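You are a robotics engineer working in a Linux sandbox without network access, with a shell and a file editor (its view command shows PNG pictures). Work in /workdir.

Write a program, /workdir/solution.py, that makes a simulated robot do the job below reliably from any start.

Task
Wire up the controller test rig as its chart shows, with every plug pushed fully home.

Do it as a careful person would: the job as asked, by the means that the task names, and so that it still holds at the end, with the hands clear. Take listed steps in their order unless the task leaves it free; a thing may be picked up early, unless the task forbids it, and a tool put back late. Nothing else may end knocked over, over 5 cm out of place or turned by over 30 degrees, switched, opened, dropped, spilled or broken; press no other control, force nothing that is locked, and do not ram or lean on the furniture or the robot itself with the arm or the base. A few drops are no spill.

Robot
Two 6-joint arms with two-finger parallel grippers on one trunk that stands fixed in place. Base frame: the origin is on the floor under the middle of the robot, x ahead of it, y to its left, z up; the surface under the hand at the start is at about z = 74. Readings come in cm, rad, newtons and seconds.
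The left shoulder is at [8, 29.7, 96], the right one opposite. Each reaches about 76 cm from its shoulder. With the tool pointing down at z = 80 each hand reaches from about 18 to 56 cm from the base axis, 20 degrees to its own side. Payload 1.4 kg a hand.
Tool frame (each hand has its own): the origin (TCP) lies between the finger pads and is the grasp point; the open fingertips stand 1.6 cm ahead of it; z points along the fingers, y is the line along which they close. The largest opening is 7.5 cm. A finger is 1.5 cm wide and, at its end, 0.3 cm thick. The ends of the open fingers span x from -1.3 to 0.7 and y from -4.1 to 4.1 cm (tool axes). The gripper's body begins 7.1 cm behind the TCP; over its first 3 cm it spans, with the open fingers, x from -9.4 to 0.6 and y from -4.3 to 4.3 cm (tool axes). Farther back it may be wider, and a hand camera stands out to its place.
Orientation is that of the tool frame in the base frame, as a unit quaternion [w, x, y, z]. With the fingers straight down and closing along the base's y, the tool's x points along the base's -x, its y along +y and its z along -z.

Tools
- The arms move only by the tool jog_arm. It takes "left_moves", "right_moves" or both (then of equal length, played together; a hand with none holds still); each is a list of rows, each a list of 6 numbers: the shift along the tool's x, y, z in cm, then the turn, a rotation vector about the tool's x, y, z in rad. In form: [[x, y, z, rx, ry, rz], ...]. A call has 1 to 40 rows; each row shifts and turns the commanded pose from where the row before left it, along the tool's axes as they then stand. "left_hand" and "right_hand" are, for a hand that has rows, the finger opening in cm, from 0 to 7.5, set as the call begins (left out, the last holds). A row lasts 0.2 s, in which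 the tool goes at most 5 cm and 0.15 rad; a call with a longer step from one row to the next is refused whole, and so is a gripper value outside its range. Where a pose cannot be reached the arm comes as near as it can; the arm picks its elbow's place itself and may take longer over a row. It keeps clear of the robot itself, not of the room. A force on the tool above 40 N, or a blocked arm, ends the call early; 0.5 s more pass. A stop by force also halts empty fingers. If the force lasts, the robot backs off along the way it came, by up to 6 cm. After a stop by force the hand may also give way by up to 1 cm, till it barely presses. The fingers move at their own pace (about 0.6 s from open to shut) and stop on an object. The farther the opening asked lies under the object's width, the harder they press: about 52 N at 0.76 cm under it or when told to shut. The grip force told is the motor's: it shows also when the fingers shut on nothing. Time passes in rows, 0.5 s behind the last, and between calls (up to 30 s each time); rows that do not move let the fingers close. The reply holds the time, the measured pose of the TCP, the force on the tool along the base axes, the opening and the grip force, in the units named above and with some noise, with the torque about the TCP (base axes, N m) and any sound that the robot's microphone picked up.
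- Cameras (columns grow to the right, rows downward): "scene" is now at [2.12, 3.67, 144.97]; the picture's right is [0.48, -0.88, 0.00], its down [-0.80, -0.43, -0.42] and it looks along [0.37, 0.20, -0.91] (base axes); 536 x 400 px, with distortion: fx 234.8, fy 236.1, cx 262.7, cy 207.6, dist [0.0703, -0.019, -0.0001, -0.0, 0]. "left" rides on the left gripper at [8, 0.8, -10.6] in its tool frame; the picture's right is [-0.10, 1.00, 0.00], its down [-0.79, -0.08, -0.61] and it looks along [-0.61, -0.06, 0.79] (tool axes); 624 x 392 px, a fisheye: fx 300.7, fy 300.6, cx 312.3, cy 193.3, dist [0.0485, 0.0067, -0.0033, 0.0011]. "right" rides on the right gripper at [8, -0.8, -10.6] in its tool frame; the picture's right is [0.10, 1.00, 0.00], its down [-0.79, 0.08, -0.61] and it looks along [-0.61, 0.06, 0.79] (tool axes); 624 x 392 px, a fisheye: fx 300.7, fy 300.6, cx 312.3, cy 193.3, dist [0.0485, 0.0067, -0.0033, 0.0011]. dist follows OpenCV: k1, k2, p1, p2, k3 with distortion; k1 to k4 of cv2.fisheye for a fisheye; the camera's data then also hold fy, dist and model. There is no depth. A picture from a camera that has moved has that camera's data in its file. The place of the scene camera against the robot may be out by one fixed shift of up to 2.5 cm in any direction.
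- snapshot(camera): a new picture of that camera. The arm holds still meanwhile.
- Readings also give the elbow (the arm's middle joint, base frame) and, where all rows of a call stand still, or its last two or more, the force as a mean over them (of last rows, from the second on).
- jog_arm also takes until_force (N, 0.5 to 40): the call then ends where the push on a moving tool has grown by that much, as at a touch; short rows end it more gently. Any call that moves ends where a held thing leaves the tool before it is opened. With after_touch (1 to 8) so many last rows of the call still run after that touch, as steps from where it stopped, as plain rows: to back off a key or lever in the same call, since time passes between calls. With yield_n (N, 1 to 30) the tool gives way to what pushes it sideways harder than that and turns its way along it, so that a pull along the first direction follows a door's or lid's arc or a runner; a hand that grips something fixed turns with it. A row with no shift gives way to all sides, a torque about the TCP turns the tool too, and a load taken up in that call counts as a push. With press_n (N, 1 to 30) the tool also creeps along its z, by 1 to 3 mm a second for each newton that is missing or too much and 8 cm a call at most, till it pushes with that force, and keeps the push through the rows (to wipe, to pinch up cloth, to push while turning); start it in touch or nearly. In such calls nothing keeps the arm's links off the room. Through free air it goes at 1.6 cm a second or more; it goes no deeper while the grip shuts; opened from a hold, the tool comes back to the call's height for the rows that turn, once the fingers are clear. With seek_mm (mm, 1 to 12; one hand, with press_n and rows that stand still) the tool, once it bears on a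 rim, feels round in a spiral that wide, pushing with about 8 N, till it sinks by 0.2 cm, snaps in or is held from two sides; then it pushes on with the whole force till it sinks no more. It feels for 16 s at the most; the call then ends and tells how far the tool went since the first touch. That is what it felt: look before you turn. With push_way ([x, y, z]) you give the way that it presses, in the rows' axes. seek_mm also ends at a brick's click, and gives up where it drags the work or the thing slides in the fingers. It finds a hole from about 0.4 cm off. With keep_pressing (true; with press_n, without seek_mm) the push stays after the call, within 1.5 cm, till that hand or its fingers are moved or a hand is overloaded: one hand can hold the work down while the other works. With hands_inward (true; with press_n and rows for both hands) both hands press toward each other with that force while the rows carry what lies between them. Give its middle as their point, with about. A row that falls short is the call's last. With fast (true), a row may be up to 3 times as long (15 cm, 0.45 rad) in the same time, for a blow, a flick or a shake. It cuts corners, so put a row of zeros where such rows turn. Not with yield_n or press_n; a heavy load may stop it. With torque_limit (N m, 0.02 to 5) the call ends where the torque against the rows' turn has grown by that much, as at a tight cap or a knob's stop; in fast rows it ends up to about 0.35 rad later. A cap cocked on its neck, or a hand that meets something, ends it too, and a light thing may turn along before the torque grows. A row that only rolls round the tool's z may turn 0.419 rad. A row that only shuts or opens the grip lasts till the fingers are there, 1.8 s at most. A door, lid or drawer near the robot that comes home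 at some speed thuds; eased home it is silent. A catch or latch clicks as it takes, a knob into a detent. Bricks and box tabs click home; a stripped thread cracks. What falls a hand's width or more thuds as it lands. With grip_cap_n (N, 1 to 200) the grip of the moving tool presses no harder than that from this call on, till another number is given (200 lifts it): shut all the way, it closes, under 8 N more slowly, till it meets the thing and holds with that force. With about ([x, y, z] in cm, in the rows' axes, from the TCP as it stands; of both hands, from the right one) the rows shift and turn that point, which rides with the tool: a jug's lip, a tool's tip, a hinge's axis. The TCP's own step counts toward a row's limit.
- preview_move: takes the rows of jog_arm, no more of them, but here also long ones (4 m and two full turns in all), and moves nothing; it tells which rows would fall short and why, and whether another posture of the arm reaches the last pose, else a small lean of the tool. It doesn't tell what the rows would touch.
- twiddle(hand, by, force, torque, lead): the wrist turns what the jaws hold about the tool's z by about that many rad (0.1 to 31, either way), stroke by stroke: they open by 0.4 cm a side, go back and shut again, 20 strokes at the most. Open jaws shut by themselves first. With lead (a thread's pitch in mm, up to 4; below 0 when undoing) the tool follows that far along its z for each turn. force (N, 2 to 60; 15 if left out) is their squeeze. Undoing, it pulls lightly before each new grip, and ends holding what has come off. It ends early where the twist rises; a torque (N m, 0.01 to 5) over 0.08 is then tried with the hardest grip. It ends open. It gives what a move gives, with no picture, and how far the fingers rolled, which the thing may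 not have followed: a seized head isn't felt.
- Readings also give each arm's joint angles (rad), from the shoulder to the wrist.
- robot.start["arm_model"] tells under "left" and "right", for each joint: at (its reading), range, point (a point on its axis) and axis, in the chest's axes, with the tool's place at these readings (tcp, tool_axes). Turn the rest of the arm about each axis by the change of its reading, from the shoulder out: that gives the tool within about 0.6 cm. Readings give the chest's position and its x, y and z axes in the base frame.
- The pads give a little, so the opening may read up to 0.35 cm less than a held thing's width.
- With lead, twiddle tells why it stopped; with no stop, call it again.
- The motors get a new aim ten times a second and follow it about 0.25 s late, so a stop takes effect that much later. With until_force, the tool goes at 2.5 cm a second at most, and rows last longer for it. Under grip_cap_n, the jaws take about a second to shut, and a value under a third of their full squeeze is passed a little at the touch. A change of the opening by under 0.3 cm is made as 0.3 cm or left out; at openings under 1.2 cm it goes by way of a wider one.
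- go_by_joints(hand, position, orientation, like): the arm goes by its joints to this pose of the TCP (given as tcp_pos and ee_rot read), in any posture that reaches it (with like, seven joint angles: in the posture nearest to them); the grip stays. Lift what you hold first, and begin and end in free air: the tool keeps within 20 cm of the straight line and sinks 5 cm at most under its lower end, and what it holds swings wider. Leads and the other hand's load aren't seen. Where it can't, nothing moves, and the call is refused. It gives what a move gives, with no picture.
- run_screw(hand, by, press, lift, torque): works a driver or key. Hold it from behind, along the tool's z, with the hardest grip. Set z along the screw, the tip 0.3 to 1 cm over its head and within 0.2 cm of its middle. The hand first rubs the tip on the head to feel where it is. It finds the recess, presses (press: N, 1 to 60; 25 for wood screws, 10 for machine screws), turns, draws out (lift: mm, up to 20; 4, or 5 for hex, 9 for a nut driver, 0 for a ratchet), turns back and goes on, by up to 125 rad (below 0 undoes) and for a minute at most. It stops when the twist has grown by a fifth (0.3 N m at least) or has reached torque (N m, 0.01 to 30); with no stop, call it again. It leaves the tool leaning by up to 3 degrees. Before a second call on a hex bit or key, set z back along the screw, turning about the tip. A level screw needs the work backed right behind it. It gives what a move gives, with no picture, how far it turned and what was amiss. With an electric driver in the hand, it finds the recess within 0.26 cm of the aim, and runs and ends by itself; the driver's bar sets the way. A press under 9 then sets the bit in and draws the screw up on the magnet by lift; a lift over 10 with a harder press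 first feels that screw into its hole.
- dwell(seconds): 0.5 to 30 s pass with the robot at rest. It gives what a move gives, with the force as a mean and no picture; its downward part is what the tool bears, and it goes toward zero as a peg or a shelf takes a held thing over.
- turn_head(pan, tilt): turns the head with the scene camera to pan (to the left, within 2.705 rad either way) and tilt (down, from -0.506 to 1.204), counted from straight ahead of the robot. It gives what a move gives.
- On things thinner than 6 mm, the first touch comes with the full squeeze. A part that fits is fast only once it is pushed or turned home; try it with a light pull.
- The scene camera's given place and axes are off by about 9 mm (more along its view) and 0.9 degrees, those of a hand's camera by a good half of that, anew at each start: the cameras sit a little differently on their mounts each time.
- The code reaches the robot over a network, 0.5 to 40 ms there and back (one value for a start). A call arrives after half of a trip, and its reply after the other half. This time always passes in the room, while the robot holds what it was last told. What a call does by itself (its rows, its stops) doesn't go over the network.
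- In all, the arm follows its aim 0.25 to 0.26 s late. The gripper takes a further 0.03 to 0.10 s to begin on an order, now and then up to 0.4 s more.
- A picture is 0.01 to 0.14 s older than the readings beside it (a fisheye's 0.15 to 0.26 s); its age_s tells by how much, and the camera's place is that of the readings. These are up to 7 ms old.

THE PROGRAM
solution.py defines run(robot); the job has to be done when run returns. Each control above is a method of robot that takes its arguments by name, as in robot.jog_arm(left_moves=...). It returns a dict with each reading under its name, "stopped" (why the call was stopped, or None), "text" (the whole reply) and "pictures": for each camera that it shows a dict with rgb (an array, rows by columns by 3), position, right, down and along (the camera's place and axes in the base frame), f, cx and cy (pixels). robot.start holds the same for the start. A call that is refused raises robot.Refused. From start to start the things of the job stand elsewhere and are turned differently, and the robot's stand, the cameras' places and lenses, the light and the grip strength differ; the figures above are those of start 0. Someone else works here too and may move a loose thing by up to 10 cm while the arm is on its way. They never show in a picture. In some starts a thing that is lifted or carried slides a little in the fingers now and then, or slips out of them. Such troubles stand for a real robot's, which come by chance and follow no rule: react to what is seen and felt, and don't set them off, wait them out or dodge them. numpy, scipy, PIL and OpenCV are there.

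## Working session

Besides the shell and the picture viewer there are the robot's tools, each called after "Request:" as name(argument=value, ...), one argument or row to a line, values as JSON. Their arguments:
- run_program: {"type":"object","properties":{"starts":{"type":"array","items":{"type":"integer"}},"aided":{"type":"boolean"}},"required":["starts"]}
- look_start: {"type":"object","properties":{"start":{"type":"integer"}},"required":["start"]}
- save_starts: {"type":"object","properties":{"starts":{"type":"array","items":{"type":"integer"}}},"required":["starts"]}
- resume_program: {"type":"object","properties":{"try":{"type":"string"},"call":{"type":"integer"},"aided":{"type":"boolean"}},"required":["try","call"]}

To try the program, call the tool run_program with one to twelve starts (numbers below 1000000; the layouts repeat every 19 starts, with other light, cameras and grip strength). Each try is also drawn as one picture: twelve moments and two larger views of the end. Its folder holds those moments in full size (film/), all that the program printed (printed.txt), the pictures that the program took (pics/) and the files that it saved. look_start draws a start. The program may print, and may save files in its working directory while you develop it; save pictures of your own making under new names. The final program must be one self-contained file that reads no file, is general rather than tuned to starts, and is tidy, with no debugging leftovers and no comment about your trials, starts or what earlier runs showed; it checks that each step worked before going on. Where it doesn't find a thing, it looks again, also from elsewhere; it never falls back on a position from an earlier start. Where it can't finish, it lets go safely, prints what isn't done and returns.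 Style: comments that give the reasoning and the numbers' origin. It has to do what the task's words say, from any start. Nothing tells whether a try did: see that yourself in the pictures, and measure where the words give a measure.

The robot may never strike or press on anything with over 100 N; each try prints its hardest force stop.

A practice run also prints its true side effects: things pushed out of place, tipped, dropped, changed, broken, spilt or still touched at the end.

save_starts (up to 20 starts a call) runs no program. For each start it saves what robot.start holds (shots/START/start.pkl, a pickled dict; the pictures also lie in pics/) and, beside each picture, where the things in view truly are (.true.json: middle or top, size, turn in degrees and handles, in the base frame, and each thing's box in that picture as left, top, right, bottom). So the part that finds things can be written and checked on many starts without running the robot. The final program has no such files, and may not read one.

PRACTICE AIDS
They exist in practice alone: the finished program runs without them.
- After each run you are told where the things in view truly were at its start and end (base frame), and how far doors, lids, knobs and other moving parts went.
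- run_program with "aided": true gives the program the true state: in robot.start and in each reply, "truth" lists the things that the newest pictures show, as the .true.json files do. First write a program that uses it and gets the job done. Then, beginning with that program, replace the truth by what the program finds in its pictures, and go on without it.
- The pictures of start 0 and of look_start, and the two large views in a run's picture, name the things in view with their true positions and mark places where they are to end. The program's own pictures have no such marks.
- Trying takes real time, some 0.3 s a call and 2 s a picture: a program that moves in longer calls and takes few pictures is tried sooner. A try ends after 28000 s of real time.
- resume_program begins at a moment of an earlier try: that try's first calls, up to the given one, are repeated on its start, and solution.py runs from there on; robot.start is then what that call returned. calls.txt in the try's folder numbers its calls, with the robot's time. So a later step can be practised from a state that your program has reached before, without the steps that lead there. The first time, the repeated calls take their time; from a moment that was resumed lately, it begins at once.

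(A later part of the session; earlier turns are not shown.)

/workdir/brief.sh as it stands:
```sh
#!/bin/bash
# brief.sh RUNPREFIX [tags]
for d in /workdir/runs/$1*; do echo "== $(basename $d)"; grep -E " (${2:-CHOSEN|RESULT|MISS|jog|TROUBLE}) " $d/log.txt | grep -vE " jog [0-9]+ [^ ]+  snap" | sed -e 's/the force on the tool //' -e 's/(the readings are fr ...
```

```bash
cd /workdir && ls runs | tail -8 && cat build.sh && wc -l src/*.py && ./brief.sh 034_start78 "CHOSEN|TROUBLE|INJECT|RESULT|SURVEY|confirm|refit" | cut -c1-260
```

```text
033_start74
033_start75
034_start76
034_start77
034_start78
034_start79
034_start80
034_start81
#!/bin/bash
cd /workdir
if [ "$1" = final ]; then cat src/p*.py | grep -v '#DBG' > solution.py; else cat src/p*.py dbg.py $1 > solution.py; fi
python -c "import ast;ast.parse(open('/workdir/solution.py').read())" && wc -l solution.py
  295 src/p1_view.py
  254 src/p2_shape.py
   68 src/p2b_chart.py
  272 src/p3_arm.py
  134 src/p4_room.py
  145 src/p4b_lead.py
  590 src/p5_job.py
 1758 total
== 034_start78
37 l #10 SURVEY 0 [20, 20] audio(-7.2,16.9,+35) barrel(-6.7,-12.4,-19) audio(-12.3,24.9,+37) video(-7.2,-18.0,+4) barrel(-3.6,-3.7,-19) slim(-4.6,10.1
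37 l #10 CHOSEN slim DATA cost 0.2 room 3.00 False shed 0.0 22 1.9 0 False [ -5.13   3.81 -43.6 ]
37 l #10 INJECT shuffle
47 l #11 confirm 16 0.91 [-0.36 -0.24 -0.02  0.26  0.27 -0.95]
47 l #11 refit 16 0.95 [-0.29 -0.3  -0.24  1.08  1.46 -1.04]
50 l #12 refit 15 0.95 [-0.02  0.02 -0.1   0.65  0.97  0.05]
54 l #13 refit 14 0.96 [ 0.03  0.06 -0.02 -0.24 -0.21  0.01]
56 l #14 refit 13 0.89 [ 0.02  0.05 -0.05 -0.06 -0.07  0.01]
57 l #15 refit 13 0.85 [ 0.02 -0.01  0.13  0.18  0.13  0.  ]
73 l #21 SURVEY 0 [20, 20] audio(-1.8,14.2,+21) barrel(-6.7,-12.4,-19) audio(-12.3,25.0,+40) video(-7.2,-18.0,+5) barrel(-3.6,-3.7,-19) wide(-9.8,2.5,
75 r #21 CHOSEN video VIDEO cost 0.6 room 3.00 False shed 0.0 22 1.9 0 False [ -6.61 -12.27  28.57]
81 l #21 INJECT shuffle
84 r #22 confirm 21 0.9 [-0.04  0.36 -0.07 -0.03  0.42  0.4 ]
84 r #22 refit 21 0.96 [-0.13  0.37 -0.33 -0.25  2.4   0.55]
88 r #23 refit 16 1.0 [ 0.01  0.02  0.03 -0.07  0.86 -0.07]
91 r #24 refit 15 1.0 [ 0.02  0.03  0.09 -0.02  0.   -0.11]
95 r #25 refit 13 1.0 [-0.03 -0.   -0.1   0.03 -0.04  0.17]
97 r #26 refit 14 0.98 [-0.03  0.   -0.13  0.09  0.01  0.14]
98 r #27 refit 14 0.96 [-0.01  0.11 -0.01  0.07  0.06  0.21]
116 l #33 SURVEY 0 [19, 21] audio(-1.8,14.2,+20) barrel(-6.2,-11.4,-19) audio(-12.3,25.0,+41) video(-6.6,-13.0,+16) barrel(-3.6,-3.7,-19) wide(-9.8,2.
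116 l #33 CHOSEN audio AUDIO cost 13.6 room 3.00 False shed 0.0 40 1.9 0 False 
129 l #34 confirm 12 1.0 [ 0.42  0.7   0.05 -0.01 -0.08  0.43]
129 l #34 refit 12 1.0 [-0.13  0.54  0.38 -0.   -0.09  0.44]
132 l #35 refit 9 1.0 [-0.02  0.11  0.16  0.19 -0.42 -0.08]
136 l #36 refit 9 1.0 [ 0.01 -0.01  0.03 -0.02  0.1  -0.05]
138 l #37 refit 9 1.0 [-0.03  0.05 -0.12  0.04 -0.11  0.16]
139 l #38 refit 9 0.98 [-0.03  0.11  0.19  0.24 -0.67  0.14]
178 l #50 RESULT AUDIO snap 22 [ 0.01 -0.09  0.07] [-0.2  0.2 -4.5]
186 l #52 SURVEY 0 [20, 19] barrel(-6.2,-11.4,-19) audio(-12.3,25.1,+46) barrel(-3.6,-3.7,-19) video(-6.6,-13.0,+16) wide(-9.8,2.5,-29) slim(-5.6,3.8,
186 l #52 CHOSEN audio HEADSET cost 11.6 room 3.00 False shed 0.0 40 1.9 0 False 
200 l #53 confirm 5 1.0 [-1.39 -1.08 -0.06 -0.37  0.35  0.08]
200 l #53 refit 5 1.0 [-0.43  0.12 -1.08 -0.55  0.55  0.08]
204 l #54 refit 5 1.0 [-0.04  0.03 -0.06  0.6  -0.61 -0.26]
208 l #55 refit 5 1.0 [ 0.22 -0.29 -0.46 -0.    0.02  0.21]
211 l #56 refit 5 1.0 [ 0.06 -0.15 -0.72  0.25 -0.24  0.01]
213 l #57 refit 4 1.0 [ 0.21 -0.25 -0.47  0.22 -0.21  0.09]
259 l #71 RESULT HEADSET snap 25 [ 0.13 -0.1   0.02] [ 1.2  1.4 -5. ]
266 l #73 SURVEY 0 [19, 19] barrel(-6.2,-11.4,-19) video(-6.6,-13.0,+16) barrel(-3.6,-3.7,-19) wide(-9.8,2.5,-29) slim(-5.6,3.8,-51) video(-6.3,-27.3,
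266 l #73 CHOSEN barrel POWER cost 0.3 room 3.00 False shed 0.0 22 1.9 0 False [-9.3   4.04 12.33]
266 l #73 INJECT shuffle
277 l #74 confirm 14 1.0 [ 0.27 -0.56 -0.02  0.03  0.09 -0.29]
277 l #74 refit 14 1.0 [-0.07 -0.43  0.26  0.19  0.53 -0.31]
280 l #75 refit 13 1.0 [ 0.    0.05 -0.06  0.21  0.51  0.16]
284 l #76 refit 13 1.0 [-0.07 -0.12 -0.11 -0.01 -0.03 -0.3 ]
286 l #77 refit 11 0.98 [ 0.02  0.04 -0.    0.13  0.39  0.01]
287 l #78 refit 11 0.98 [ 0.03  0.06  0.03 -0.08 -0.23  0.09]
324 l #90 SURVEY 3 [19, 19, 21, 20, 17, 16, 17, 13] barrel(-6.2,-11.3,-16) video(-6.3,-27.2,+2) slim(-5.7,3.7,-51) barrel(-8.8,3.8,+15) video(-6.6,-13
323 r #90 CHOSEN video VIDEO cost 18.2 room 0.48 False shed 1.9 22 2.6 0 False [-11.   -18.96 -10.77]
334 r #91 confirm 15 0.89 [-0.46 -0.24 -0.06 -0.21  0.46 -0.02]
334 r #91 refit 15 0.97 [-0.15 -0.12 -0.64 -0.59  2.12  0.05]
338 r #92 refit 10 1.0 [ 0.06 -0.23 -0.01 -0.23  0.86 -0.37]
341 r #93 refit 10 0.98 [-0.09  0.31  0.01  0.12  0.26  0.43]
345 r #94 refit 10 0.99 [ 0.02 -0.03  0.03  0.11 -0.17 -0.26]
348 r #95 refit 11 0.98 [-0.01  0.18  0.18 -0.01  0.06 -0.08]
350 r #96 refit 10 1.0 [-0.07  0.19 -0.04  0.09  0.22  0.43]
352 r #97 refit 11 1.0 [-0.01  0.06  0.03  0.13 -0.07  0.11]
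390 l #109 SURVEY 3 [19, 20, 21, 20, 17, 15, 16, 13] barrel(-6.2,-11.3,-15) video(-6.3,-27.2,+1) video(-10.9,-19.0,-7) slim(-5.7,3.7,-51) barrel(-8.8,
390 l #109 CHOSEN slim DATA cost 11.6 room 1.03 False shed 0.0 22 1.9 0 False [-8.   16.15 41.32]
400 l #110 confirm 8 0.89 [ 0.06  0.2  -0.01  0.29  0.16 -0.52]
400 l #110 refit 8 0.93 [ 0.11  0.15 -0.18  1.3   1.02 -0.5 ]
404 l #111 refit 5 0.87 [-0.56 -0.4  -0.15  0.88  0.56  0.31]
408 l #112 refit 4 0.89 [-0.13 -0.11  0.02  0.    0.05  0.04]
411 l #113 refit 4 0.91 [ 0.16  0.16 -0.11  0.15  0.12 -0.79]
415 l #114 refit 3 0.93 [-2.63 -1.98 -0.26 -0.18  0.   -2.42]
419 l #115 refit 5 0.92 [-0.49 -0.41  0.22 -0.17 -0.06 -0.95]
421 l #116 refit 3 0.94 [-0.19 -0.16  0.1   0.02  0.06 -0.14]
422 l #117 refit 3 0.89 [ 0.09  0.05  0.04 -0.12 -0.07  0.01]
464 l #129 SURVEY 3 [19, 19, 21, 20, 17, 16, 17, 12] slim(-7.6,15.5,+12) barrel(-6.2,-11.2,-11) video(-6.3,-27.2,+2) video(-10.9,-19.0,-7) barrel(-9.7
464 l #129 CHOSEN barrel 12 V cost 10.4 room 3.00 False shed 0.0 22 1.9 0 False [ -5.   -14.56 -19.2 ]
474 l #130 confirm 12 1.0 [ 0.09 -0.09 -0.02  0.04  0.22  0.11]
474 l #130 refit 12 1.0 [-0.01 -0.06 -0.    0.17  0.81  0.07]
478 l #131 refit 9 1.0 [-0.03 -0.25  0.07  0.05  0.22  0.07]
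481 l #132 refit 9 1.0 [-0.01  0.06 -0.12  0.07  0.26 -0.06]
485 l #133 refit 9 1.0 [ 0.01 -0.03  0.05  0.11  0.6  -0.13]
487 l #134 refit 9 1.0 [-0.    0.05 -0.06 -0.04 -0.15  0.2 ]
488 l #135 refit 9 1.0 [ 0.02  0.    0.1  -0.04 -0.14  0.02]
527 l #147 SURVEY 3 [19, 19, 21, 20, 17, 16, 16, 13] slim(-7.6,15.5,+12) barrel(-5.1,-14.3,-17) video(-10.9,-19.0,-6) barrel(-9.7,4.4,+28) video(-6.3,
525 r #147 CHOSEN video VIDEO cost 0.5 room 3.00 False shed 0.0 40 1.9 0 False 
534 r #148 confirm 14 0.75 [-0.59 -0.13 -0.17 -0.04  0.69 -0.72]
534 r #148 refit 14 0.98 [-0.26 -0.1  -1.16  0.37  2.8  -0.62]
538 r #149 refit 11 1.0 [-0.03  0.01 -0.18  0.04 -0.23  0.09]
542 r #150 refit 10 0.91 [ 0.03 -0.12  0.3   0.01 -0.22 -0.14]
543 r #151 refit 9 0.97 [ 0.    0.36 -0.33 -0.26  0.    0.36]
545 r #152 refit 9 0.96 [ 0.02 -0.04  0.24  0.03 -0.24 -0.12]
583 r #164 RESULT VIDEO snap 19 [ 0.03  0.03 -0.01] [-3.9 -2.5 -1.8]
612 l #172 SURVEY 3 [18, 20, 20, 19, 16, 15, 15, 12] slim(-7.6,15.5,+12) barrel(-5.1,-14.3,-17) barrel(-9.7,4.5,+30) video(-6.4,-27.6,-34)
610 r #172 CHOSEN video IN cost 0.6 room 3.00 False shed 0.0 40 1.9 0 False 
620 r #173 confirm 9 0.88 [ 0.38 -0.07 -0.12  0.44  0.86  0.45]
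620 r #173 refit 9 0.98 [ 0.01  0.17 -0.43  1.89  2.8   0.52]
624 r #174 refit 6 0.99 [-0.22 -0.19 -0.5  -0.04 -0.23 -0.2 ]
627 r #175 refit 6 0.95 [-0.29 -0.47  0.14 -0.74 -1.02 -0.97]
629 r #176 refit 6 0.95 [-0.13 -0.18 -0.01  0.02  0.11 -0.16]
630 r #177 refit 6 0.94 [-0.11 -0.17  0.05 -0.29 -0.28 -0.11]
673 r #190 RESULT IN snap 19 [ 0.17  0.03 -0.03] [ 0.5  1.3 -3.9]
698 l #198 SURVEY 3 [19, 18, 18, 18, 15, 13, 14, 12] slim(-7.6,15.5,+12) barrel(-5.1,-14.3,-16) barrel(-9.7,4.5,+30)
697 r #198 CHOSEN barrel 12 V cost 5.0 room 2.25 False shed 0.0 40 2.2 0 False 
706 r #199 confirm 14 1.0 [ 0.16 -0.16 -0.03  0.06  0.18 -0.29]
706 r #199 refit 14 1.0 [-0.03 -0.11  0.01  0.21  0.66 -0.25]
710 r #200 refit 13 0.98 [-0.   -0.03  0.04 -0.01 -0.15 -0.03]
713 r #201 refit 13 1.0 [0.03 0.06 0.16 0.07 0.18 0.43]
715 r #202 refit 13 1.0 [-0.01 -0.05  0.02 -0.17 -0.58 -0.3 ]
757 r #215 RESULT 12 V snap 19 [ 0.05 -0.02  0.02] [-0.3  2.4  0.5]
782 l #223 SURVEY 3 [16, 17, 17, 17, 15, 13, 12, 12] slim(-7.6,15.5,+12) barrel(-10.3,4.9,+54)
782 l #223 CHOSEN slim DATA cost 16.4 room 3.00 False shed 0.0 40 1.9 0 False 
790 l #224 confirm 13 0.88 [-1.3  -0.18 -0.05 -0.11  0.39 -0.42]
790 l #224 refit 13 1.0 [-0.15  0.03 -0.8  -0.58  2.58 -0.47]
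794 l #225 refit 10 1.0 [-0.02  0.13  0.08 -0.19  0.43  0.22]
798 l #226 refit 10 1.0 [ 0.01 -0.04 -0.   -0.1   0.29 -0.24]
801 l #227 refit 10 1.0 [-0.   -0.08 -0.12  0.03 -0.22 -0.15]
803 l #228 refit 10 1.0 [-0.01  0.08  0.05  0.1  -0.69  0.05]
804 l #229 refit 10 0.98 [-0.   -0.02 -0.07  0.06  0.14  0.09]
853 l #244 RESULT DATA snap 22 [-0.07 -0.03  0.03] [ 2.9  0.2 -5.6]
878 l #252 SURVEY 3 [15, 14, 17, 16, 14, 12, 12, 12] barrel(-10.1,4.8,+55)
878 l #252 CHOSEN audio AUDIO cost 29.2 room 3.00 False shed 0.0 32 1.9 0 False [ -5.     9.2  -22.01]
886 l #253 refit 15 1.0 [ 0.57 -0.17  0.05 -0.    0.01  0.04]
889 l #254 refit 12 1.0 [-0.04 -0.03  0.04  0.03 -0.13 -0.14]
893 l #255 refit 11 1.0 [-0.12  0.02 -0.02 -0.01  0.01  0.02]
895 l #256 refit 11 0.96 [-0.33  0.01  0.03  0.    0.22  0.13]
896 l #257 refit 11 0.95 [-0.01 -0.1  -0.03 -0.01 -0.12 -0.38]
941 l #272 SURVEY 3 [16, 15, 18, 17, 15, 13, 14, 13] audio(-4.9,9.1,-23) barrel(-10.0,4.8,+53)
941 l #272 CHOSEN audio AUDIO cost 25.3 room 3.00 False shed 0.0 22 1.9 0 False [ -5.     9.51 -24.33]
949 l #273 confirm 13 0.99 [ 0.69  0.06 -0.01  0.09  0.2   0.28]
949 l #273 refit 13 1.0 [0.24 0.28 0.36 0.43 0.99 0.24]
952 l #274 refit 10 1.0 [-0.06 -0.1  -0.08  0.03  0.13 -0.36]
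956 l #275 refit 9 1.0 [ 0.01  0.03 -0.02  0.05  0.2  -0.19]
960 l #276 refit 9 0.98 [ 0.04  0.07  0.06 -0.04 -0.1   0.15]
961 l #277 refit 9 1.0 [ 0.01  0.01  0.04 -0.04 -0.06  0.03]
963 l #278 refit 9 0.94 [-0.04 -0.05 -0.06 -0.12 -0.25 -0.06]
999 l #290 SURVEY 3 [16, 15, 18, 17, 15, 13, 15, 13] audio(-5.2,9.4,-25) barrel(-10.0,4.8,+53)
999 l #290 CHOSEN audio AUDIO cost 27.3 room 3.00 False shed 0.0 40 1.9 0 False 
1008 l #291 confirm 16 1.0 [ 0.45 -0.03  0.01  0.08  0.16 -0.42]
1008 l #291 refit 16 1.0 [ 0.1   0.14  0.2   0.26  0.53 -0.42]
1012 l #292 refit 13 0.99 [ 0.07  0.11  0.16 -0.06 -0.14 -0.41]
1015 l #293 refit 13 1.0 [-0.01 -0.07  0.18 -0.2  -0.44 -0.06]
1019 l #294 refit 12 1.0 [-0.01  0.02 -0.22  0.05  0.09  0.06]
1020 l #295 refit 14 0.95 [-0.05 -0.11 -0.   -0.07 -0.16  0.22]
1056 l #306 RESULT AUDIO snap 19 [-0.03 -0.08  0.05] [ 0.7 -1.1 -2.3]
1081 l #314 SURVEY 3 [16, 14, 17, 15, 14, 12, 12, 12] barrel(-10.0,4.8,+54)
1081 l #314 CHOSEN barrel POWER cost 30.8 room -0.07 False shed 0.0 8 0.7 0 False [-11.    -4.2   32.09]
1088 l #315 confirm 9 0.73 [ 2.02  8.62  0.04 -0.09  0.06 -0.15]
1088 l #315 refit 9 0.73 [-0.01  0.02  0.02 -0.15  0.1   0.22]
1092 l #316 refit 7 0.52 [ 0.27  0.27  1.03 -0.04  0.01 -0.96]
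1096 l #317 refit 7 0.27 [-3.35  1.69 -1.81 10.04  9.84  2.  ]
1096 l #317 TROUBLE the plug is no longer where it was seen
1120 l #325 SURVEY 3 [16, 14, 17, 15, 14, 12, 13, 12] barrel(-10.5,4.9,+55)
1120 l #325 CHOSEN barrel POWER cost 40.5 room -0.67 True shed 3.9 22 1.9 0 False [-11.    -1.    42.14]
1128 l #326 confirm 8 0.61 [ 4.5  12.66  0.04 -0.02  0.03 -0.99]
1128 l #326 refit 8 0.61 [ 0.01  0.01  0.04  0.02 -0.    0.01]
1131 l #327 refit 8 0.55 [ 1.45 -0.54  1.91  0.36 -0.26  0.22]
1135 l #328 refit 8 0.54 [-0.54  0.02 -1.4   0.17 -0.12 -0.37]
1138 l #329 refit 8 0.51 [ 1.37 -1.04 -0.2   0.01 -0.02 -0.06]
1142 l #330 refit 8 0.51 [ 1.28 -1.03 -0.43  0.05 -0.05  0.4 ]
1145 l #331 refit 7 0.55 [ 0.75 -0.46  0.3  -2.94  9.03 -0.35]
1149 l #332 refit 7 0.55 [-0.6  -0.04 -1.36 -0.03 -0.27 -2.  ]
1152 l #333 refit 7 0.2 [-0.98  0.43 -0.86 -6.42  9.23 -0.19]
1152 l #333 TROUBLE the plug is no longer where it was seen
1177 l #341 SURVEY 3 [15, 15, 17, 15, 15, 12, 14, 12] barrel(-10.7,4.1,+56)
1177 l #341 CHOSEN barrel POWER cost 41.7 room -0.67 True shed 3.3 22 1.3 0 False [-11.    -1.8   39.85]
1184 l #342 confirm 9 0.38 [ 3.21 10.21  0.04  0.    0.01 -2.32]
1184 l #342 refit 9 0.7 [-1.25  4.11  8.99 -0.53  0.36 -0.71]
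1184 l #342 TROUBLE the plug is no longer where it was seen
1208 l #350 SURVEY 3 [16, 15, 17, 16, 14, 13, 13, 12] barrel(-10.7,4.2,+55)
1208 l #350 CHOSEN barrel POWER cost 42.8 room -0.68 True shed 3.9 32 1.9 0 False [-11.    -1.8   39.86]
1216 l #351 confirm 8 0.25 [ 0.56  6.64  0.02  0.01 -0.01 -5.02]
1216 l #351 refit 8 0.54 [-1.86  3.7   9.09  0.86  1.76  0.17]
1216 l #351 TROUBLE the plug is no longer where it was seen
1240 l #359 SURVEY 3 [16, 15, 17, 16, 14, 12, 13, 12] barrel(-10.7,4.2,+55)
1240 l #359 CHOSEN barrel POWER cost 43.8 room -0.70 True shed 4.6 22 2.6 0 False [-11.    -1.8   39.85]
1248 l #360 confirm 9 0.62 [ 4.41 13.13  0.04 -0.03  0.07 -1.34]
1248 l #360 refit 9 0.61 [-0.01  0.02  0.03 -0.09  0.11  0.1 ]
1252 l #361 refit 7 0.6 [ 1.96 -0.71  2.81 -0.24  0.15 -0.81]
1255 l #362 refit 7 0.57 [-0.7   0.4  -0.46 -0.05  0.08  4.73]
1258 l #363 refit 8 0.58 [ 1.23 -0.68  0.39 -0.04  0.05  1.44]
1262 l #364 refit 7 0.56 [ 1.93 -1.28 -0.64 -0.09  0.02 -2.1 ]
1264 l #365 refit 6 0.54 [ 0.01 -0.01 -0.04  0.02 -0.03 -0.27]
1283 l #371 SURVEY 0 [15, 14] barrel(-12.3,-1.5,+51) wide(-12.7,-0.0,-60)
1283 l #371 CHOSEN barrel POWER cost 4.7 room 3.00 False shed 0.0 40 1.9 0 False 
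1293 l #372 confirm 9 1.0 [-0.34 -0.22 -0.05 -0.37  0.31 -0.23]
1293 l #372 refit 9 1.0 [-0.17  0.06 -0.34 -0.67  0.55 -0.17]
1297 l #373 refit 8 1.0 [ 0.25 -0.26 -0.38  0.04 -0.07 -0.3 ]
1300 l #374 refit 6 1.0 [-0.57  0.42 -0.42 -0.1   0.05 -1.64]
1302 l #375 refit 6 1.0 [-0.03  0.01 -0.17  0.06 -0.08 -0.15]
1303 l #376 refit 6 1.0 [-0.   -0.01 -0.11  0.21 -0.21  0.01]
1353 l #391 RESULT POWER snap 22 [-0.01  0.01  0.06] [ 1.2 -1.3 -1.1]
1360 l #393 SURVEY 0 [15, 13] wide(-12.7,0.0,-59)
1360 l #393 CHOSEN wide PAD 2 cost 0.0 room 3.00 False shed 0.0 40 1.9 0 False 
1369 l #394 confirm 12 0.76 [ 0.08 -0.06 -0.13  1.01  0.59 -1.2 ]
1369 l #394 refit 12 0.83 [-0.03  0.07 -0.38  2.38  1.44 -1.56]
1373 l #395 refit 8 0.99 [-0.49 -0.25 -0.15 -0.28 -0.07  1.06]
1377 l #396 refit 9 0.99 [-0.05  0.05 -0.54 -0.28 -0.25  0.05]
1378 l #397 refit 10 0.94 [-0.03 -0.   -0.14 -0.36 -0.23 -0.21]
1417 l #409 RESULT PAD 2 snap 19 [-0.16 -0.01  0.02] [-1.2 -1.2 -3.2]
1430 l #413 SURVEY 1 [13, 12, 15, 13] 
```

```bash
cd /workdir && cat src/p5_job.py
```

```text
# ---------------------------------------------------------------- handling one plug

class Errand:
    """One arm takes one plug, and pushes it into a socket or lays it down elsewhere."""

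    def __init__(self, arm, move, grip):
        self.arm, self.plug, self.grip, self.kind = arm, move.plug, grip, move.plug.kind
        self.parks, self.goal = move.parks, move.goal
        if grip.reverse:
            # The wrist can't swing a reversed plug all the way round in one go.
            self.goal = pose(move.goal[:3, 3] - [1.5, 0, 0], heading(np.copysign(1.6, yaw_of(move.plug.pose))))
        self.held = None            # the plug's pose in the tool frame
        self.picture = None         # the last picture of it there
        self.skew = 0.0             # the pitch (rad) at which it is offered to the socket

    def way_in(self):
        """Down to the plug. The hand comes in from the front, since the robot's stand overhangs the mat."""
        over = self.grip.tool(self.plug, 5.0)
        over[0, 3] = max(over[0, 3], min(over[0, 3] + 4, -11))
        high = nudged(over, [min(0, -7 - over[0, 3]), 0, 6, 0, 0, 0])
        return high, over, self.grip.tool(self.plug, 1.7), self.grip.tool(self.plug)

    def confirm(self):
        """From above the plug: is it still where it was seen? Someone may have moved it."""
        picture = self.arm.look()
        if not self.plug.socket:
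            where, share = fit_lying(picture, self.kind, self.plug.pose, (12, 8, 5, 3, 2, 1.5))
            log(self.arm, 'confirm', picture.marks, round(share, 2), D(difference(where, self.plug.pose)))  #DBG
            if share > .5 and np.linalg.norm(where[:3, 3] - self.plug.pose[:3, 3]) > (.3 if picture.marks >= 5 else 1):
                self.plug.pose = where
        self.refit(picture)

    def refit(self, picture):
        if self.plug.socket:
            where, share = fit_plugged(picture, self.kind, self.plug.socket)
        else:
            # Most plugs lie flat; one that rests on a cord is raised and tilted.
            for slack in ((.7, .3, .01, .03, .3), (.7, .6, .3, .2, .3)):
                where, share = fit_near(picture, self.kind, self.plug.pose, slack,
                                        self.arm.reading("finger_gap"), (12, 8, 5, 3, 2, 1.5))
                if share > .5:
                    break
        log(self.arm, 'refit', picture.marks, round(share, 2), D(difference(where, self.plug.pose)))  #DBG
        if share > .4 and abs(where[2, 3] - self.plug.pose[2, 3]) < .8:
            self.plug.pose = where
        elif not self.veiled(picture, self.plug.pose):
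            raise Trouble("the plug is no longer where it was seen")

    def off_aim(self, above):
        """How far the fingers are from their place: along the plug, across it and upward."""
        corners = [place(tool, CORNER) for tool in (self.arm.tool(), self.grip.tool(self.plug, above))]
        return (corners[0] - corners[1]) @ heading(yaw_of(self.plug.pose))

    def take(self):
        arm, width = self.arm, self.grip.width
        arm.move(*self.way_in()[:2], opening=self.grip.opening())
        self.confirm()
        play = (self.grip.opening() - width) / 2
        for above in (1.7, .8):
            for _ in range(4):
                arm.move(self.grip.tool(self.plug, above), pace=2.0, about=CORNER)
                self.refit(arm.look())
                along, across, _ = self.off_aim(above)
                log(arm, 'hover', above, self.off_aim(above))  #DBG
                if abs(across) < .35 * play and abs(along) < .15 * (1 + above):
                    break
        self.touch_down()
        gap = arm.grip(0)
        log(arm, 'gap', gap, width)  #DBG
        # The pads give by about 0.1 cm; a cord caught beside the plug would add 0.4.
        if not -.3 < gap - width < .12:
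            raise Trouble("the fingers did not shut on the plug alone")
        # The jaws have centred the plug and lined it up; its place along them has stayed.
        picture = arm.look()
        held = inverse(picture.tool) @ self.plug.pose
        middle = place(held, [-self.grip.back, 0, 0]) * [1, 0, 1]
        along, across = held[:3, 0] * [1, 0, 1], np.array([0, np.sign(held[1, 1]), 0])
        along /= np.linalg.norm(along)
        self.held = pose(middle + self.grip.back * along, np.c_[along, across, np.cross(along, across)])
        self.watch(picture)
        log(arm, 'held', place(inverse(self.held), CORNER))  #DBG

    def touch_down(self):
        """The plugs are 1 cm high, so the fingertips have to come within 2 mm of the mat."""
        arm = self.arm
        for _ in range(3):
            drop = np.clip(self.off_aim(0)[2] - .08, 0, 1.3)
            arm.send([nudged(arm.command, [0, 0, -drop, 0, 0, 0])], pace=.3)
            self.refit(arm.look())
            log(arm, 'down', self.off_aim(0), arm.reading('ft_force'))  #DBG
            # On the way down the joints' friction reads as up to 7 N. More is the mat, which
            # gives 5 N for each mm, and fingers that press on it would jam as they shut.
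            pressing = arm.reading("ft_force")[2]
            if pressing > 9:
                arm.send([nudged(arm.command, [0, 0, (pressing - 3) / 50, 0, 0, 0])])
            if pressing > 9 or self.off_aim(0)[2] < .18:
                break

    def check_hold(self):
        if self.arm.reading("finger_gap") < max(.1, self.grip.width - .45):
            self.held = None
            raise Trouble("the plug slipped out of the fingers")

    def watch(self, picture=None):
        """See how the plug sits in the fingers now; returns its pose in the rig frame."""
        kind = self.kind
        self.check_hold()
        picture = self.picture = picture or self.arm.look()
        u, v = picture.pixels((picture.tool @ self.held)[:3, 3]).astype(int)
        # Against the blue supply, a blue plug has no outline.
        if kind.colour == "blue" and fill_hulls(picture, [SUPPLY])[v - 10:v + 10, u - 15:u + 15].any():
            return picture.tool @ self.held

        def fit(held, reaches):
            # The jaws fix it sideways, but it can slide and pivot between them.
            return fit_near(picture, kind, picture.tool @ held, (.04, .2, .005, .1, .01), kind.width + .1, reaches)

        where, share = fit(self.held, (5, 3, 2, 1.5))
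        if share < .6:
            guesses = [nudged(pose(axes=turn([0, pitch, 0])) @ self.held, [shift, 0, 0, 0, 0, 0])
                       for pitch in (-.25, 0, .25) for shift in (-.5, 0, .5)]
            moved, better = max((fit(guess, (8, 5, 3, 2, 1.5)) for guess in guesses), key=lambda fit: fit[1])
            if better > max(.7, share + .15):
                where, share = moved, better
        if share < .4 and self.veiled(picture, picture.tool @ self.held):
            return picture.tool @ self.held
        if share < .3:
            raise Trouble("the plug can't be made out in the fingers")
        self.held = inverse(picture.tool) @ where
        log(self.arm, 'watch', picture.marks, round(share, 2), 'sh', where[:3, 3], 'rot', D(difference(where, pose()))[3:], 'c', place(inverse(self.held), CORNER))  #DBG
        return where

    def veiled(self, picture, where):
        """Whether another lead's cord lies on the plug, or hangs between it and the camera."""
        kind = self.kind
        x, y, z = np.meshgrid(np.linspace(-kind.length, kind.tip, 12), np.linspace(-.4, .4, 8) * kind.width,
                              kind.height / 2 + np.array([.15, .4]))
        points = place(where, np.stack([x, y, z], -1).reshape(8, -1, 3))
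        shown = {colour: picture.sample(picture.leads[colour], points) > .6 for colour in COLOURS}
        # The supply's own front is blue.
        shown["blue"] &= picture.sample(fill_hulls(picture, [SUPPLY]), points) == 0
        log(self.arm, 'snag', max(shown[colour].mean() for colour in COLOURS if colour != kind.colour))  #DBG
        return any(shown[colour].mean() > .12 for colour in COLOURS if colour != kind.colour)

    def holding(self, where):
        """The tool's pose that puts the plug at this pose, but for its skew about the tip."""
        tip = pose([self.kind.tip, 0, 0])
        return where @ tip @ pose(axes=turn([0, self.skew, 0])) @ inverse(self.held @ tip)

    def lift(self, height):
        """Raise the plug to a height, and forward from under the stand's edge."""
        start = self.arm.tool()
        rise = height - (start @ self.held)[2, 3]
        drawn = nudged(start, np.r_[-self.grip.shed * self.plug.pose[:2, 0], .2, 0, 0, 0])
        if self.grip.shed and self.arm.reaches(drawn):
            self.arm.move(nudged(start, [0, 0, .3, 0, 0, 0]), drawn, pace=1.0, rest=0)
            start = drawn
        ahead = np.clip(-11 - start[0, 3], 0, 4)
        self.arm.move(nudged(start, [0, 0, 1.5, 0, 0, 0]), nudged(start, [ahead, 0, rise, 0, 0, 0]), pace=1.5)
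        self.watch()

    def before(self, socket, gap, height=0.0):
        """The tool's pose that holds the plug's tip this far before a socket."""
        return self.holding(pose([-gap - self.kind.tip, SOCKETS[socket][0], height]))

    def tip(self):
        return place(self.held, [self.kind.tip, 0, 0])

    def tip_offset(self, where, socket):
        return place(where, [self.kind.tip, 0, 0]) - [0, SOCKETS[socket][0], 0]

    def insert(self, socket, height):
        """Carry the plug to its socket at this height and push it home."""
        arm = self.arm
        if not self.plug.socket:
            self.lift(height)
            self.check_grip(socket)
            arm.move(self.before(socket, 2.5, height), pace=2.5)
            self.watch()
        # The tip's height is seen least well, so the later tries aim higher and lower.
        for rise in (0, 0, .12, -.12):
            self.check_grip(socket)
            arm.move(self.before(socket, 1.3, rise), pace=1.0, about=self.tip())
            where = self.watch()
            # The fingers would pinch such a cord against the device.
            if self.veiled(self.picture, where):
                raise Trouble("another cord has caught on the plug")
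            for _ in range(3):
                arm.move(self.before(socket, .5, rise), pace=1.0, about=self.tip())
                if np.linalg.norm(self.tip_offset(self.watch(), socket)[1:] - [0, rise]) < .12:
                    break
            if self.push(socket, rise):
                return
        raise Trouble(f"the plug did not go home in {socket}")

    def check_grip(self, socket):
        """A plug can pivot in the fingers. The hand follows as far as it has room; the socket sets the rest straight."""
        for skew in np.radians([0, -2, -4, 4, -6, -8, 8]):
            self.skew = skew
            seated = self.before(socket, -self.kind.tip)
            # Leant by over 50 degrees, the hand would put its camera on the mat.
            if hand_fits(seated, self.kind.width) and -seated[2, 2] > np.cos(np.radians(50)):
                return
        raise Trouble("with this grip the hand would meet the rig")

    def push(self, socket, rise):
        """Push with a growing force till the plug snaps home; returns whether it did."""
        arm, y = self.arm, SOCKETS[socket][0]
        before = len(arm.sounds)
        arm.send(arm.settling(self.before(socket, .2, rise), self.tip()) + [arm.aim(self.before(socket, -.2, rise))])
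        where = self.watch()
        trim, depths = np.array([0, 0, rise]), []
        for force, sway in PUSHES:
            offset = self.tip_offset(where, socket) - [0, 0, rise]
            if force < 4 and offset[0] > .35:
                continue
            # The rim may have turned the plug in the fingers.
            self.check_grip(socket)
            # On the device's face the tip sticks till the soft wrist is bent well toward the mouth.
            trim = np.array([0, 0, rise]) - (offset[0] < .3) * np.clip(1.5 * offset * [0, 1, 1], -.4, .4)
            shoulder = [where[0, 3] + .1, y, 0] + trim
            circle = [[0, 1.5 * sway * np.sin(a), sway * np.cos(a)] for a in np.arange(8) * np.pi / 4]
            # Beyond 22 N the wrist would count as blocked; a push that dips a little eases it.
            load = np.array([force, 0, -1.4 * max(0, force - 22)])
            stopped = arm.send([arm.loaded(self.holding(pose(shoulder + step)), load, self.held[:3, 3])
                                for step in np.array(circle + [[0, 0, 0]])], pace=.6)
            where = self.watch()
            heard = arm.sounds[before:]
            log(arm, 'push', force, heard, self.tip_offset(where, socket), 'trim', trim, arm.reading('ft_force'), stopped)  #DBG
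            if "snap" in heard or stopped:
                break
            # In the mouth a tip sinks by about 0.08 cm with each step; on the face it stalls.
            depths.append(self.tip_offset(where, socket)[0])
            if force == 3 and depths[-1] < -.12 or force >= 16 and abs(depths[-1] - depths[-3]) < .04:
                # That shows how far it sticks out of the fingers, which the camera can't see.
                sight = where[:3, 3] - self.picture.pose[:3, 3]
                where = nudged(where, np.r_[-np.clip(depths[-1], -.5, .4) * sight / sight[0], 0, 0, 0])
                self.held = inverse(self.picture.tool) @ where
                log(arm, 'SHORT', depths)  #DBG
                break
        # A little of the push stays, so that easing off doesn't pull the plug out again.
        rest = self.holding(pose([where[0, 3], y, 0] + trim))
        arm.send([arm.loaded(rest, np.array([1.5, 0, 0]), self.held[:3, 3])], pace=1.5)
        heard = arm.sounds[before:]
        log(arm, 'RESULT', socket, heard, force, where[:3, 3] - [0, y, 0], arm.reading('ft_force'))  #DBG
        return heard.rfind("snap") > heard.rfind("pop")

    def pull(self):
        """Draw the plug out of its socket with a growing force."""
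        arm, socket = self.arm, self.plug.socket
        for force in (4, 8, 12, 16, 20, 24):
            goal = self.before(socket, .4 - self.kind.tip)
            arm.send([arm.loaded(goal, np.array([-force, 0, 0]), self.held[:3, 3])], pace=.6)
            depth = self.tip_offset(self.watch(), socket)[0]
            log(arm, 'pull', force, depth, arm.sounds, arm.reading('ft_force'))  #DBG
            if depth < self.kind.tip - .6:
                return arm.move(self.before(socket, 1.5), pace=1.0)
        raise Trouble(f"the plug did not come out of {socket}")

    def lay(self, where, height):
        """Carry the plug at this height to over where, and set it down with the hand leant as it took it."""
        arm = self.arm
        tool = pose(axes=hand_axes(self.grip.lean, yaw_of(where) + np.pi * self.grip.reverse))
        lowest = min(place(tool @ self.held, self.kind.parts[0])[:, 2].min(),
                     place(tool, [CORNER, CORNER * [-1, 1, 1]])[:, 2].min())
        tool[:3, 3] = np.r_[where[:2, 3] - (tool @ self.held)[:2, 3], MAT - lowest]
        # An upright hand reaches 9 cm ahead, so it may have to keep farther from the devices.
< truncated lines 270-328 >
...rm.allows(close) and arm.allows(level):
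                    self.make_way(arm)
                    with contextlib.suppress(Trouble):
                        arm.move(pose([-7, y, 14], hand_axes(35)), close, opening=7.5)
                        front = arm.look()
                        arm.move(pose([-7, y, 14], hand_axes(40)), level, opening=0)
                        self.wiring = read_chart(arm.look(), front) if front.marks >= 5 else None
        if self.wiring is None:
            raise Trouble("the chart could not be read")

    def open_sockets(self, name):
        return sorted((s for s in self.wiring if self.wiring[s] == name and s not in self.home),
                      key=lambda s: SOCKETS[s][0])

    def look_round(self, view):
        x, y, lean = view
        # The arm that worked last goes first, to make way.
        for arm in sorted(self.arms, key=lambda arm: arm.tool()[2, 3]):
            arm.perch(x, y * arm.sign, lean, opening=LOOKING)
        return [picture for picture in (arm.look() for arm in self.arms) if picture.marks >= 5]

    def check_sockets(self, pictures):
        """Renew which plugs are home; returns those that hang in their socket only part way."""
        loose = []
        for socket, name in self.wiring.items():
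            fits = [(*fit_plugged(p, KINDS[name], socket), p) for p in pictures]
            where, share, _ = max(fits, key=lambda fit: fit[1] - .01 * abs(fit[2].pose[1, 3] - fit[0][1, 3]))
            log(self.arms[0], 'check', socket, round(share, 2), where[:3, 3] - [0, SOCKETS[socket][0], 0])  #DBG
            # A plug that has not snapped in stands 0.3 cm or more proud.
            if share > .55 and where[0, 3] > -.2:
                self.home.add(socket)
            elif share > .55:
                self.home.discard(socket)
                loose.append(Plug(name, where, pictures, socket))
            elif share < .3:
                self.home.discard(socket)
        return loose

    def survey(self, thorough):
        """The plugs that are not home yet, looked for from more places until none is missing.

        A thorough survey goes on at least to the view that shows the sockets.
        """
        found, loose = [], []
        self.pictures = []
        for view in VIEWS:
            pictures = self.look_round(view)
            self.pictures += pictures
            if view is VIEWS[1] and pictures:
                loose = self.check_sockets(pictures)
            for picture, colour in itertools.product(pictures, COLOURS):
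                names = [name for name, kind in KINDS.items() if kind.colour == colour and self.open_sockets(name)]
                for share, name, where in find_plugs(picture, names) if names else ():
                    # The camera that is more nearly over a plug sees it better.
                    share -= .01 * abs(where[1, 3] - picture.pose[1, 3])
                    if where[0, 3] < -.5:
                        found.append((share, Plug(name, where, pictures)))
            plugs = list(loose)
            for _, plug in sorted(found, key=lambda fit: -fit[0]):
                wanted = len(self.open_sockets(plug.name)) - sum(other.name == plug.name for other in plugs)
                if wanted > 0 and all(axis_gap(plug.pose, other.pose) > .8 for other in plugs):
                    plugs.append(plug)
            if len(plugs) + len(self.home) == len(self.wiring) and (view is not VIEWS[0] or plugs and not thorough):
                break
        log(self.arms[0], 'SURVEY', VIEWS.index(view), [p.marks for p in self.pictures], ' '.join('%s(%.1f,%.1f,%+.0f)' % (p.name, *p.pose[:2, 3], np.degrees(yaw_of(p.pose))) for p in plugs))  #DBG
        return plugs

    def leads(self, plugs):
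        """Give each plug its socket, and model the leads. Two like ends are not crossed."""
        for name in KINDS:
            alike = sorted((p for p in plugs if p.name == name and not p.socket), key=lambda p: p.pose[1, 3])
            free = [s for s in self.open_sockets(name) if s not in (p.socket for p in plugs)]
            if len(alike) < len(free):
                free.sort(key=lambda s: min([abs(SOCKETS[s][0] - p.pose[1, 3]) for p in alike], default=0))
            for plug, socket in zip(alike, free):
                plug.goal = socket
        leads = []
        for colour in COLOURS:
            sockets = [s for s in SOCKETS if s in self.wiring and KINDS[self.wiring[s]].colour == colour]
            ends = [next((plug for plug in plugs if plug.goal == s), None) for s in sockets]
            leads.append(Lead(chain_between(*(plug.pose if plug else seat(s) for plug, s in zip(ends, sockets))), ends))
        return tuple(leads)

    def grips(self, plug):
        """The ways to take a plug, as (cost, grip, whether it can go into its socket so)."""
        kind, cords = plug.kind, cords_near(plug)
        grips = [Grip(kind, lean, back) for lean in (40, 36, 32) for back in (1.9, 2.2, 1.6)]
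        if not plug.socket:
            grips += [Grip(kind, lean, back) for lean in (22, 8, -15) for back in (1.9, 1.3, 2.6, .7)]
            grips += [Grip(kind, lean, .9, reverse=True) for lean in (22, 8, -15)]
            grips += [Grip(kind, lean, 1.9, tilt) for lean in (40, 22, 8) for tilt in (7, 14) if plug.pose[1, 3] > 22]
        for grip in grips:
            grip.measure(plug, cords)
            tool = grip.tool(plug)
            turned = abs(np.arctan2(-tool[0, 1], tool[1, 1]))
            if not hand_fits(tool, grip.opening()) or turned > (1.1 if grip.lean > 30 else 1.9):
                continue
            cost = min(15, 12 * np.exp(.8 - 4 * grip.room)) + .6 * abs(grip.back - 1.9) + 4 * grip.straddles
            cost += (grip.tilt / 8) ** 2
            cost += sum(1 + 4 * (abs(grip.back - other.back) < .4 and abs(grip.lean - other.lean) < 10)
                        for name, spot, other in self.setbacks
                        if name == plug.name and np.linalg.norm(spot - plug.pose[:3, 3]) < 2)
            yield cost + abs(grip.lean - 22) / 25 + grip.reverse, grip, False
            # The grip may land 0.25 cm nearer to the shoulder than planned; twice that margin is better.
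            fits, easily = (hand_fits(grip.carried(plug, seat(plug.goal) @ pose([margin, 0, 0])), kind.width + 1.2)
                            for margin in (.25, .5))
            if grip.lean > 30 and fits:
                cost += (40 - grip.lean) / 10 + 10 * grip.straddles + 2 * (grip.shed > 0) + .5 * (not easily)
                yield cost, grip, True

    def choose(self, plugs):
        """The best next errand and its move.

        A plug goes into its socket. If that is risky, one may be laid elsewhere first;
        and if that is risky too, a plug whose cord hangs over a waiting one may come out again.
        """
        grips = functools.cache(lambda plug: list(self.grips(plug)))

        def offers(move, leads, risk):
            risk += move.among(leads)[0] + move.sequel(leads)
            # A cord that runs between the fingers goes along, and kinks from about 3 cm on.
            drag = 2 * max(0, abs(move.goal[1, 3] - move.plug.pose[1, 3]) - 3)
            return [(risk + cost + drag * grip.straddles, move, grip)
                    for cost, grip, fits in grips(move.plug) if fits != move.parks]

        def asides(plug, leads, risk):
            # Each time makes the next one dearer, so that a hard step isn't put off for ever.
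            risk += len(self.laid_aside) + 2 * self.laid_aside.count(plug.goal)
            return [offer for cost, move in self.parkings(plug, leads) for offer in offers(move, leads, risk + cost)]

        leads = self.leads(plugs)
        # A plug that came out to make room goes back in after the others.
        options = [offer for lead in leads for move in lead.insertions
                   for offer in offers(move, leads, 15 * (move.plug.goal in self.pulled and len(plugs) > 1))]
        log(self.arms[0], 'order', ' '.join('%s:%.1f+%.1f+%.1f%s' % (m.plug.goal, *m.among(leads), m.sequel(leads), ''.join(c[0] for c in m.plug.lies_on)) for lead in leads for m in lead.insertions))  #DBG
        choice = self.first_in_reach(options, 4)
        if choice is None:
            options += [offer for plug in plugs if not plug.socket for offer in asides(plug, leads, 4)]
            choice = self.first_in_reach(options, 12)
        if choice is None:
            for socket in self.home - self.pulled:
                if any(abs(plug.at(1.5)[1] - SOCKETS[socket][0]) < 6 for plug in plugs):
                    seated = Plug(self.wiring[socket], seat(socket), plugs[0].pictures, socket)
                    options += asides(seated, self.leads(plugs + [seated]), 10)
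            choice = self.first_in_reach(options, np.inf)
        draw_top(self, plugs, leads, choice)  #DBG
        return choice

    def first_in_reach(self, options, limit):
        """The cheapest of these (cost, move, grip) that an arm can do, if it costs less than limit."""
        trials = []
        for cost, move, grip in (option for option in options if option[0] < limit):
            for arm in self.arms:
                # Across the robot's middle an arm stretches, and its wrist runs out of travel.
                across = arm.sign * (arm.frame[1, 3] - (move.plug.pose[1, 3] + move.goal[1, 3]) / 2)
                trials.append((cost + .3 * max(0, across), Errand(arm, move, grip), move))
        for cost, errand, move in sorted(trials, key=lambda trial: trial[0]):
            arm, way, end = errand.arm, errand.way_in(), errand.grip.carried(errand.plug, errand.goal)
            if hand_fits(end, errand.grip.width + 1.2) and all(map(arm.allows, (*way, end))):
                self.make_way(arm)
                if arm.reaches(*way):
                    log(arm, 'CHOSEN', move.plug.name, move.plug.goal, 'cost %.1f room %.2f %s shed %.1f' % (cost, errand.grip.room, errand.grip.straddles, errand.grip.shed), errand.grip.lean, errand.grip.back, errand.grip.tilt, errand.grip.reverse, np.r_[move.goal[:2, 3], np.degrees(yaw_of(move.goal))] if move.parks else '')  #DBG
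                    return errand, move
        return None

    def parkings(self, plug, leads):
        """The best few ways to lay a plug elsewhere, clear of all cords now and later: (cost, move)."""
        lead = next(lead for lead in leads if plug in lead.ends)
        span = 12 if plug.socket else 6
        taken = np.zeros(TOP_X.shape, bool)
        for picture in self.pictures[:2]:
            near = abs(TOP_Y - picture.pose[1, 3]) < 20
            for colour in set(COLOURS) - {plug.kind.colour}:
                taken |= near & (picture.sample(picture.leads[colour], ABOVE) > .5)
        free = cv2.distanceTransform((~taken).astype(np.uint8), cv2.DIST_L2, 3) / TOP_RES
        lane, here = SOCKETS[plug.goal][0], flat(plug.pose[:3, 3])
        later = [other.line for other in self.leads([])]
        ranked = []
        for y in np.arange(max(-30, min(lane, here.imag) - span), min(27, max(lane, here.imag) + span), .8):
            for x in (-5, -8, -11):
                move = Move(lead, lead.ends.index(plug), complex(x, y))
                line = move.sweep[-1]
                clear = free[(-line[:5].real * TOP_RES).astype(int), ((40 - line[:5].imag) * TOP_RES).astype(int)].min()
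                cost = 4 * max(0, plug.kind.width / 2 + 1.6 - clear) + .05 * (abs(y - lane) + abs(line[0] - here))
                cords = [covered(plug.kind, line, cord) for other, cord in zip(leads, later) if other is not lead]
                ranked.append((cost + move.among(leads)[0] + .6 * sum(cords), cost, move))
        return [entry[1:] for entry in sorted(ranked, key=lambda entry: entry[0])[:8]]

    def make_way(self, arm):
        """Send the other arm to its own side."""
        other = self.arms[self.arms[0] is arm]
        y = 22 if other.side == "left" else -40
        if abs(other.tool()[1, 3] - y) > 3:
            other.perch(-14, y, 8, rest=0)

    def carry_height(self, start, end):
        """As low as may be, so that a plug that slips has little way to fall; but over plugged cords."""
        low, high = min(start, end) - 2, max(start, end) + 2
        return 1.7 if any(low < SOCKETS[socket][0] < high for socket in self.home) else 0.0

    def do(self, errand, move):
        """Carry out an errand; returns whether all went as planned."""
        arm, plug = errand.arm, errand.plug
        setback = (plug.name, plug.pose[:3, 3], errand.grip)
        height = self.carry_height(plug.pose[1, 3], move.goal[1, 3])
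        arm.sounds = ""
        try:
            errand.take()
            if move.parks:
                self.laid_aside.append(plug.goal)
                if plug.socket:
                    self.home.discard(plug.socket)
                    self.pulled.add(plug.socket)
                    errand.pull()
                errand.lift(height)
                errand.lay(errand.goal, height)
            else:
                errand.insert(plug.goal, height)
                self.home.add(plug.goal)
        except Trouble as trouble:
            print(f"{plug.kind.colour} lead: {trouble}")
            log(arm, 'TROUBLE', trouble)  #DBG
            self.setbacks.append(setback)
            if errand.held is not None:
                where = arm.tool() @ errand.held
                with contextlib.suppress(Trouble):
                    errand.lay(pose([min(where[0, 3], -6), where[1, 3], 0], heading(yaw_of(where))), where[2, 3])
        finally:
            errand.let_go()
        # A plug that is pulled out of its socket pops.
        return "pop" not in arm.sounds and not any(entry is setback for entry in self.setbacks)

    def find_rig(self):
        for arm in self.arms:
            # Leant forward, a hand's camera sees the whole bench past its fingers.
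            arm.send([pose([32, 28 * arm.sign, 97], hand_axes(20))], rest=0)
        for arm, other, sides in zip(self.arms, self.arms[::-1], ((22, 30, 12), (-6, 2, -16))):
            arm.find_rig([([34, y, 93], 35) for y in sides])
            self.make_way(other)

    def wire(self):
        """Look, do the best errand and look again, till the pictures show all plugs home."""
        thorough = False
        # Eight plugs take 8 to 13 errands; 30 leave room for mishaps.
        for _ in range(30):
            choice = self.choose(self.survey(thorough))
            if len(self.home) == len(self.wiring) or (thorough and choice is None):
                break
            thorough = choice is None or not self.do(*choice)
        missing = [socket for socket in self.wiring if socket not in self.home]
        if missing:
            raise Trouble("no plug is home in " + ", ".join(missing))


def run(robot):
    job = Job(robot)
    try:
        job.find_rig()
        job.read_wiring()
        job.wire()
        print("All plugs are home.")
    except (Trouble, robot.Refused) as trouble:
        print(f"Not done: {trouble}.")
```

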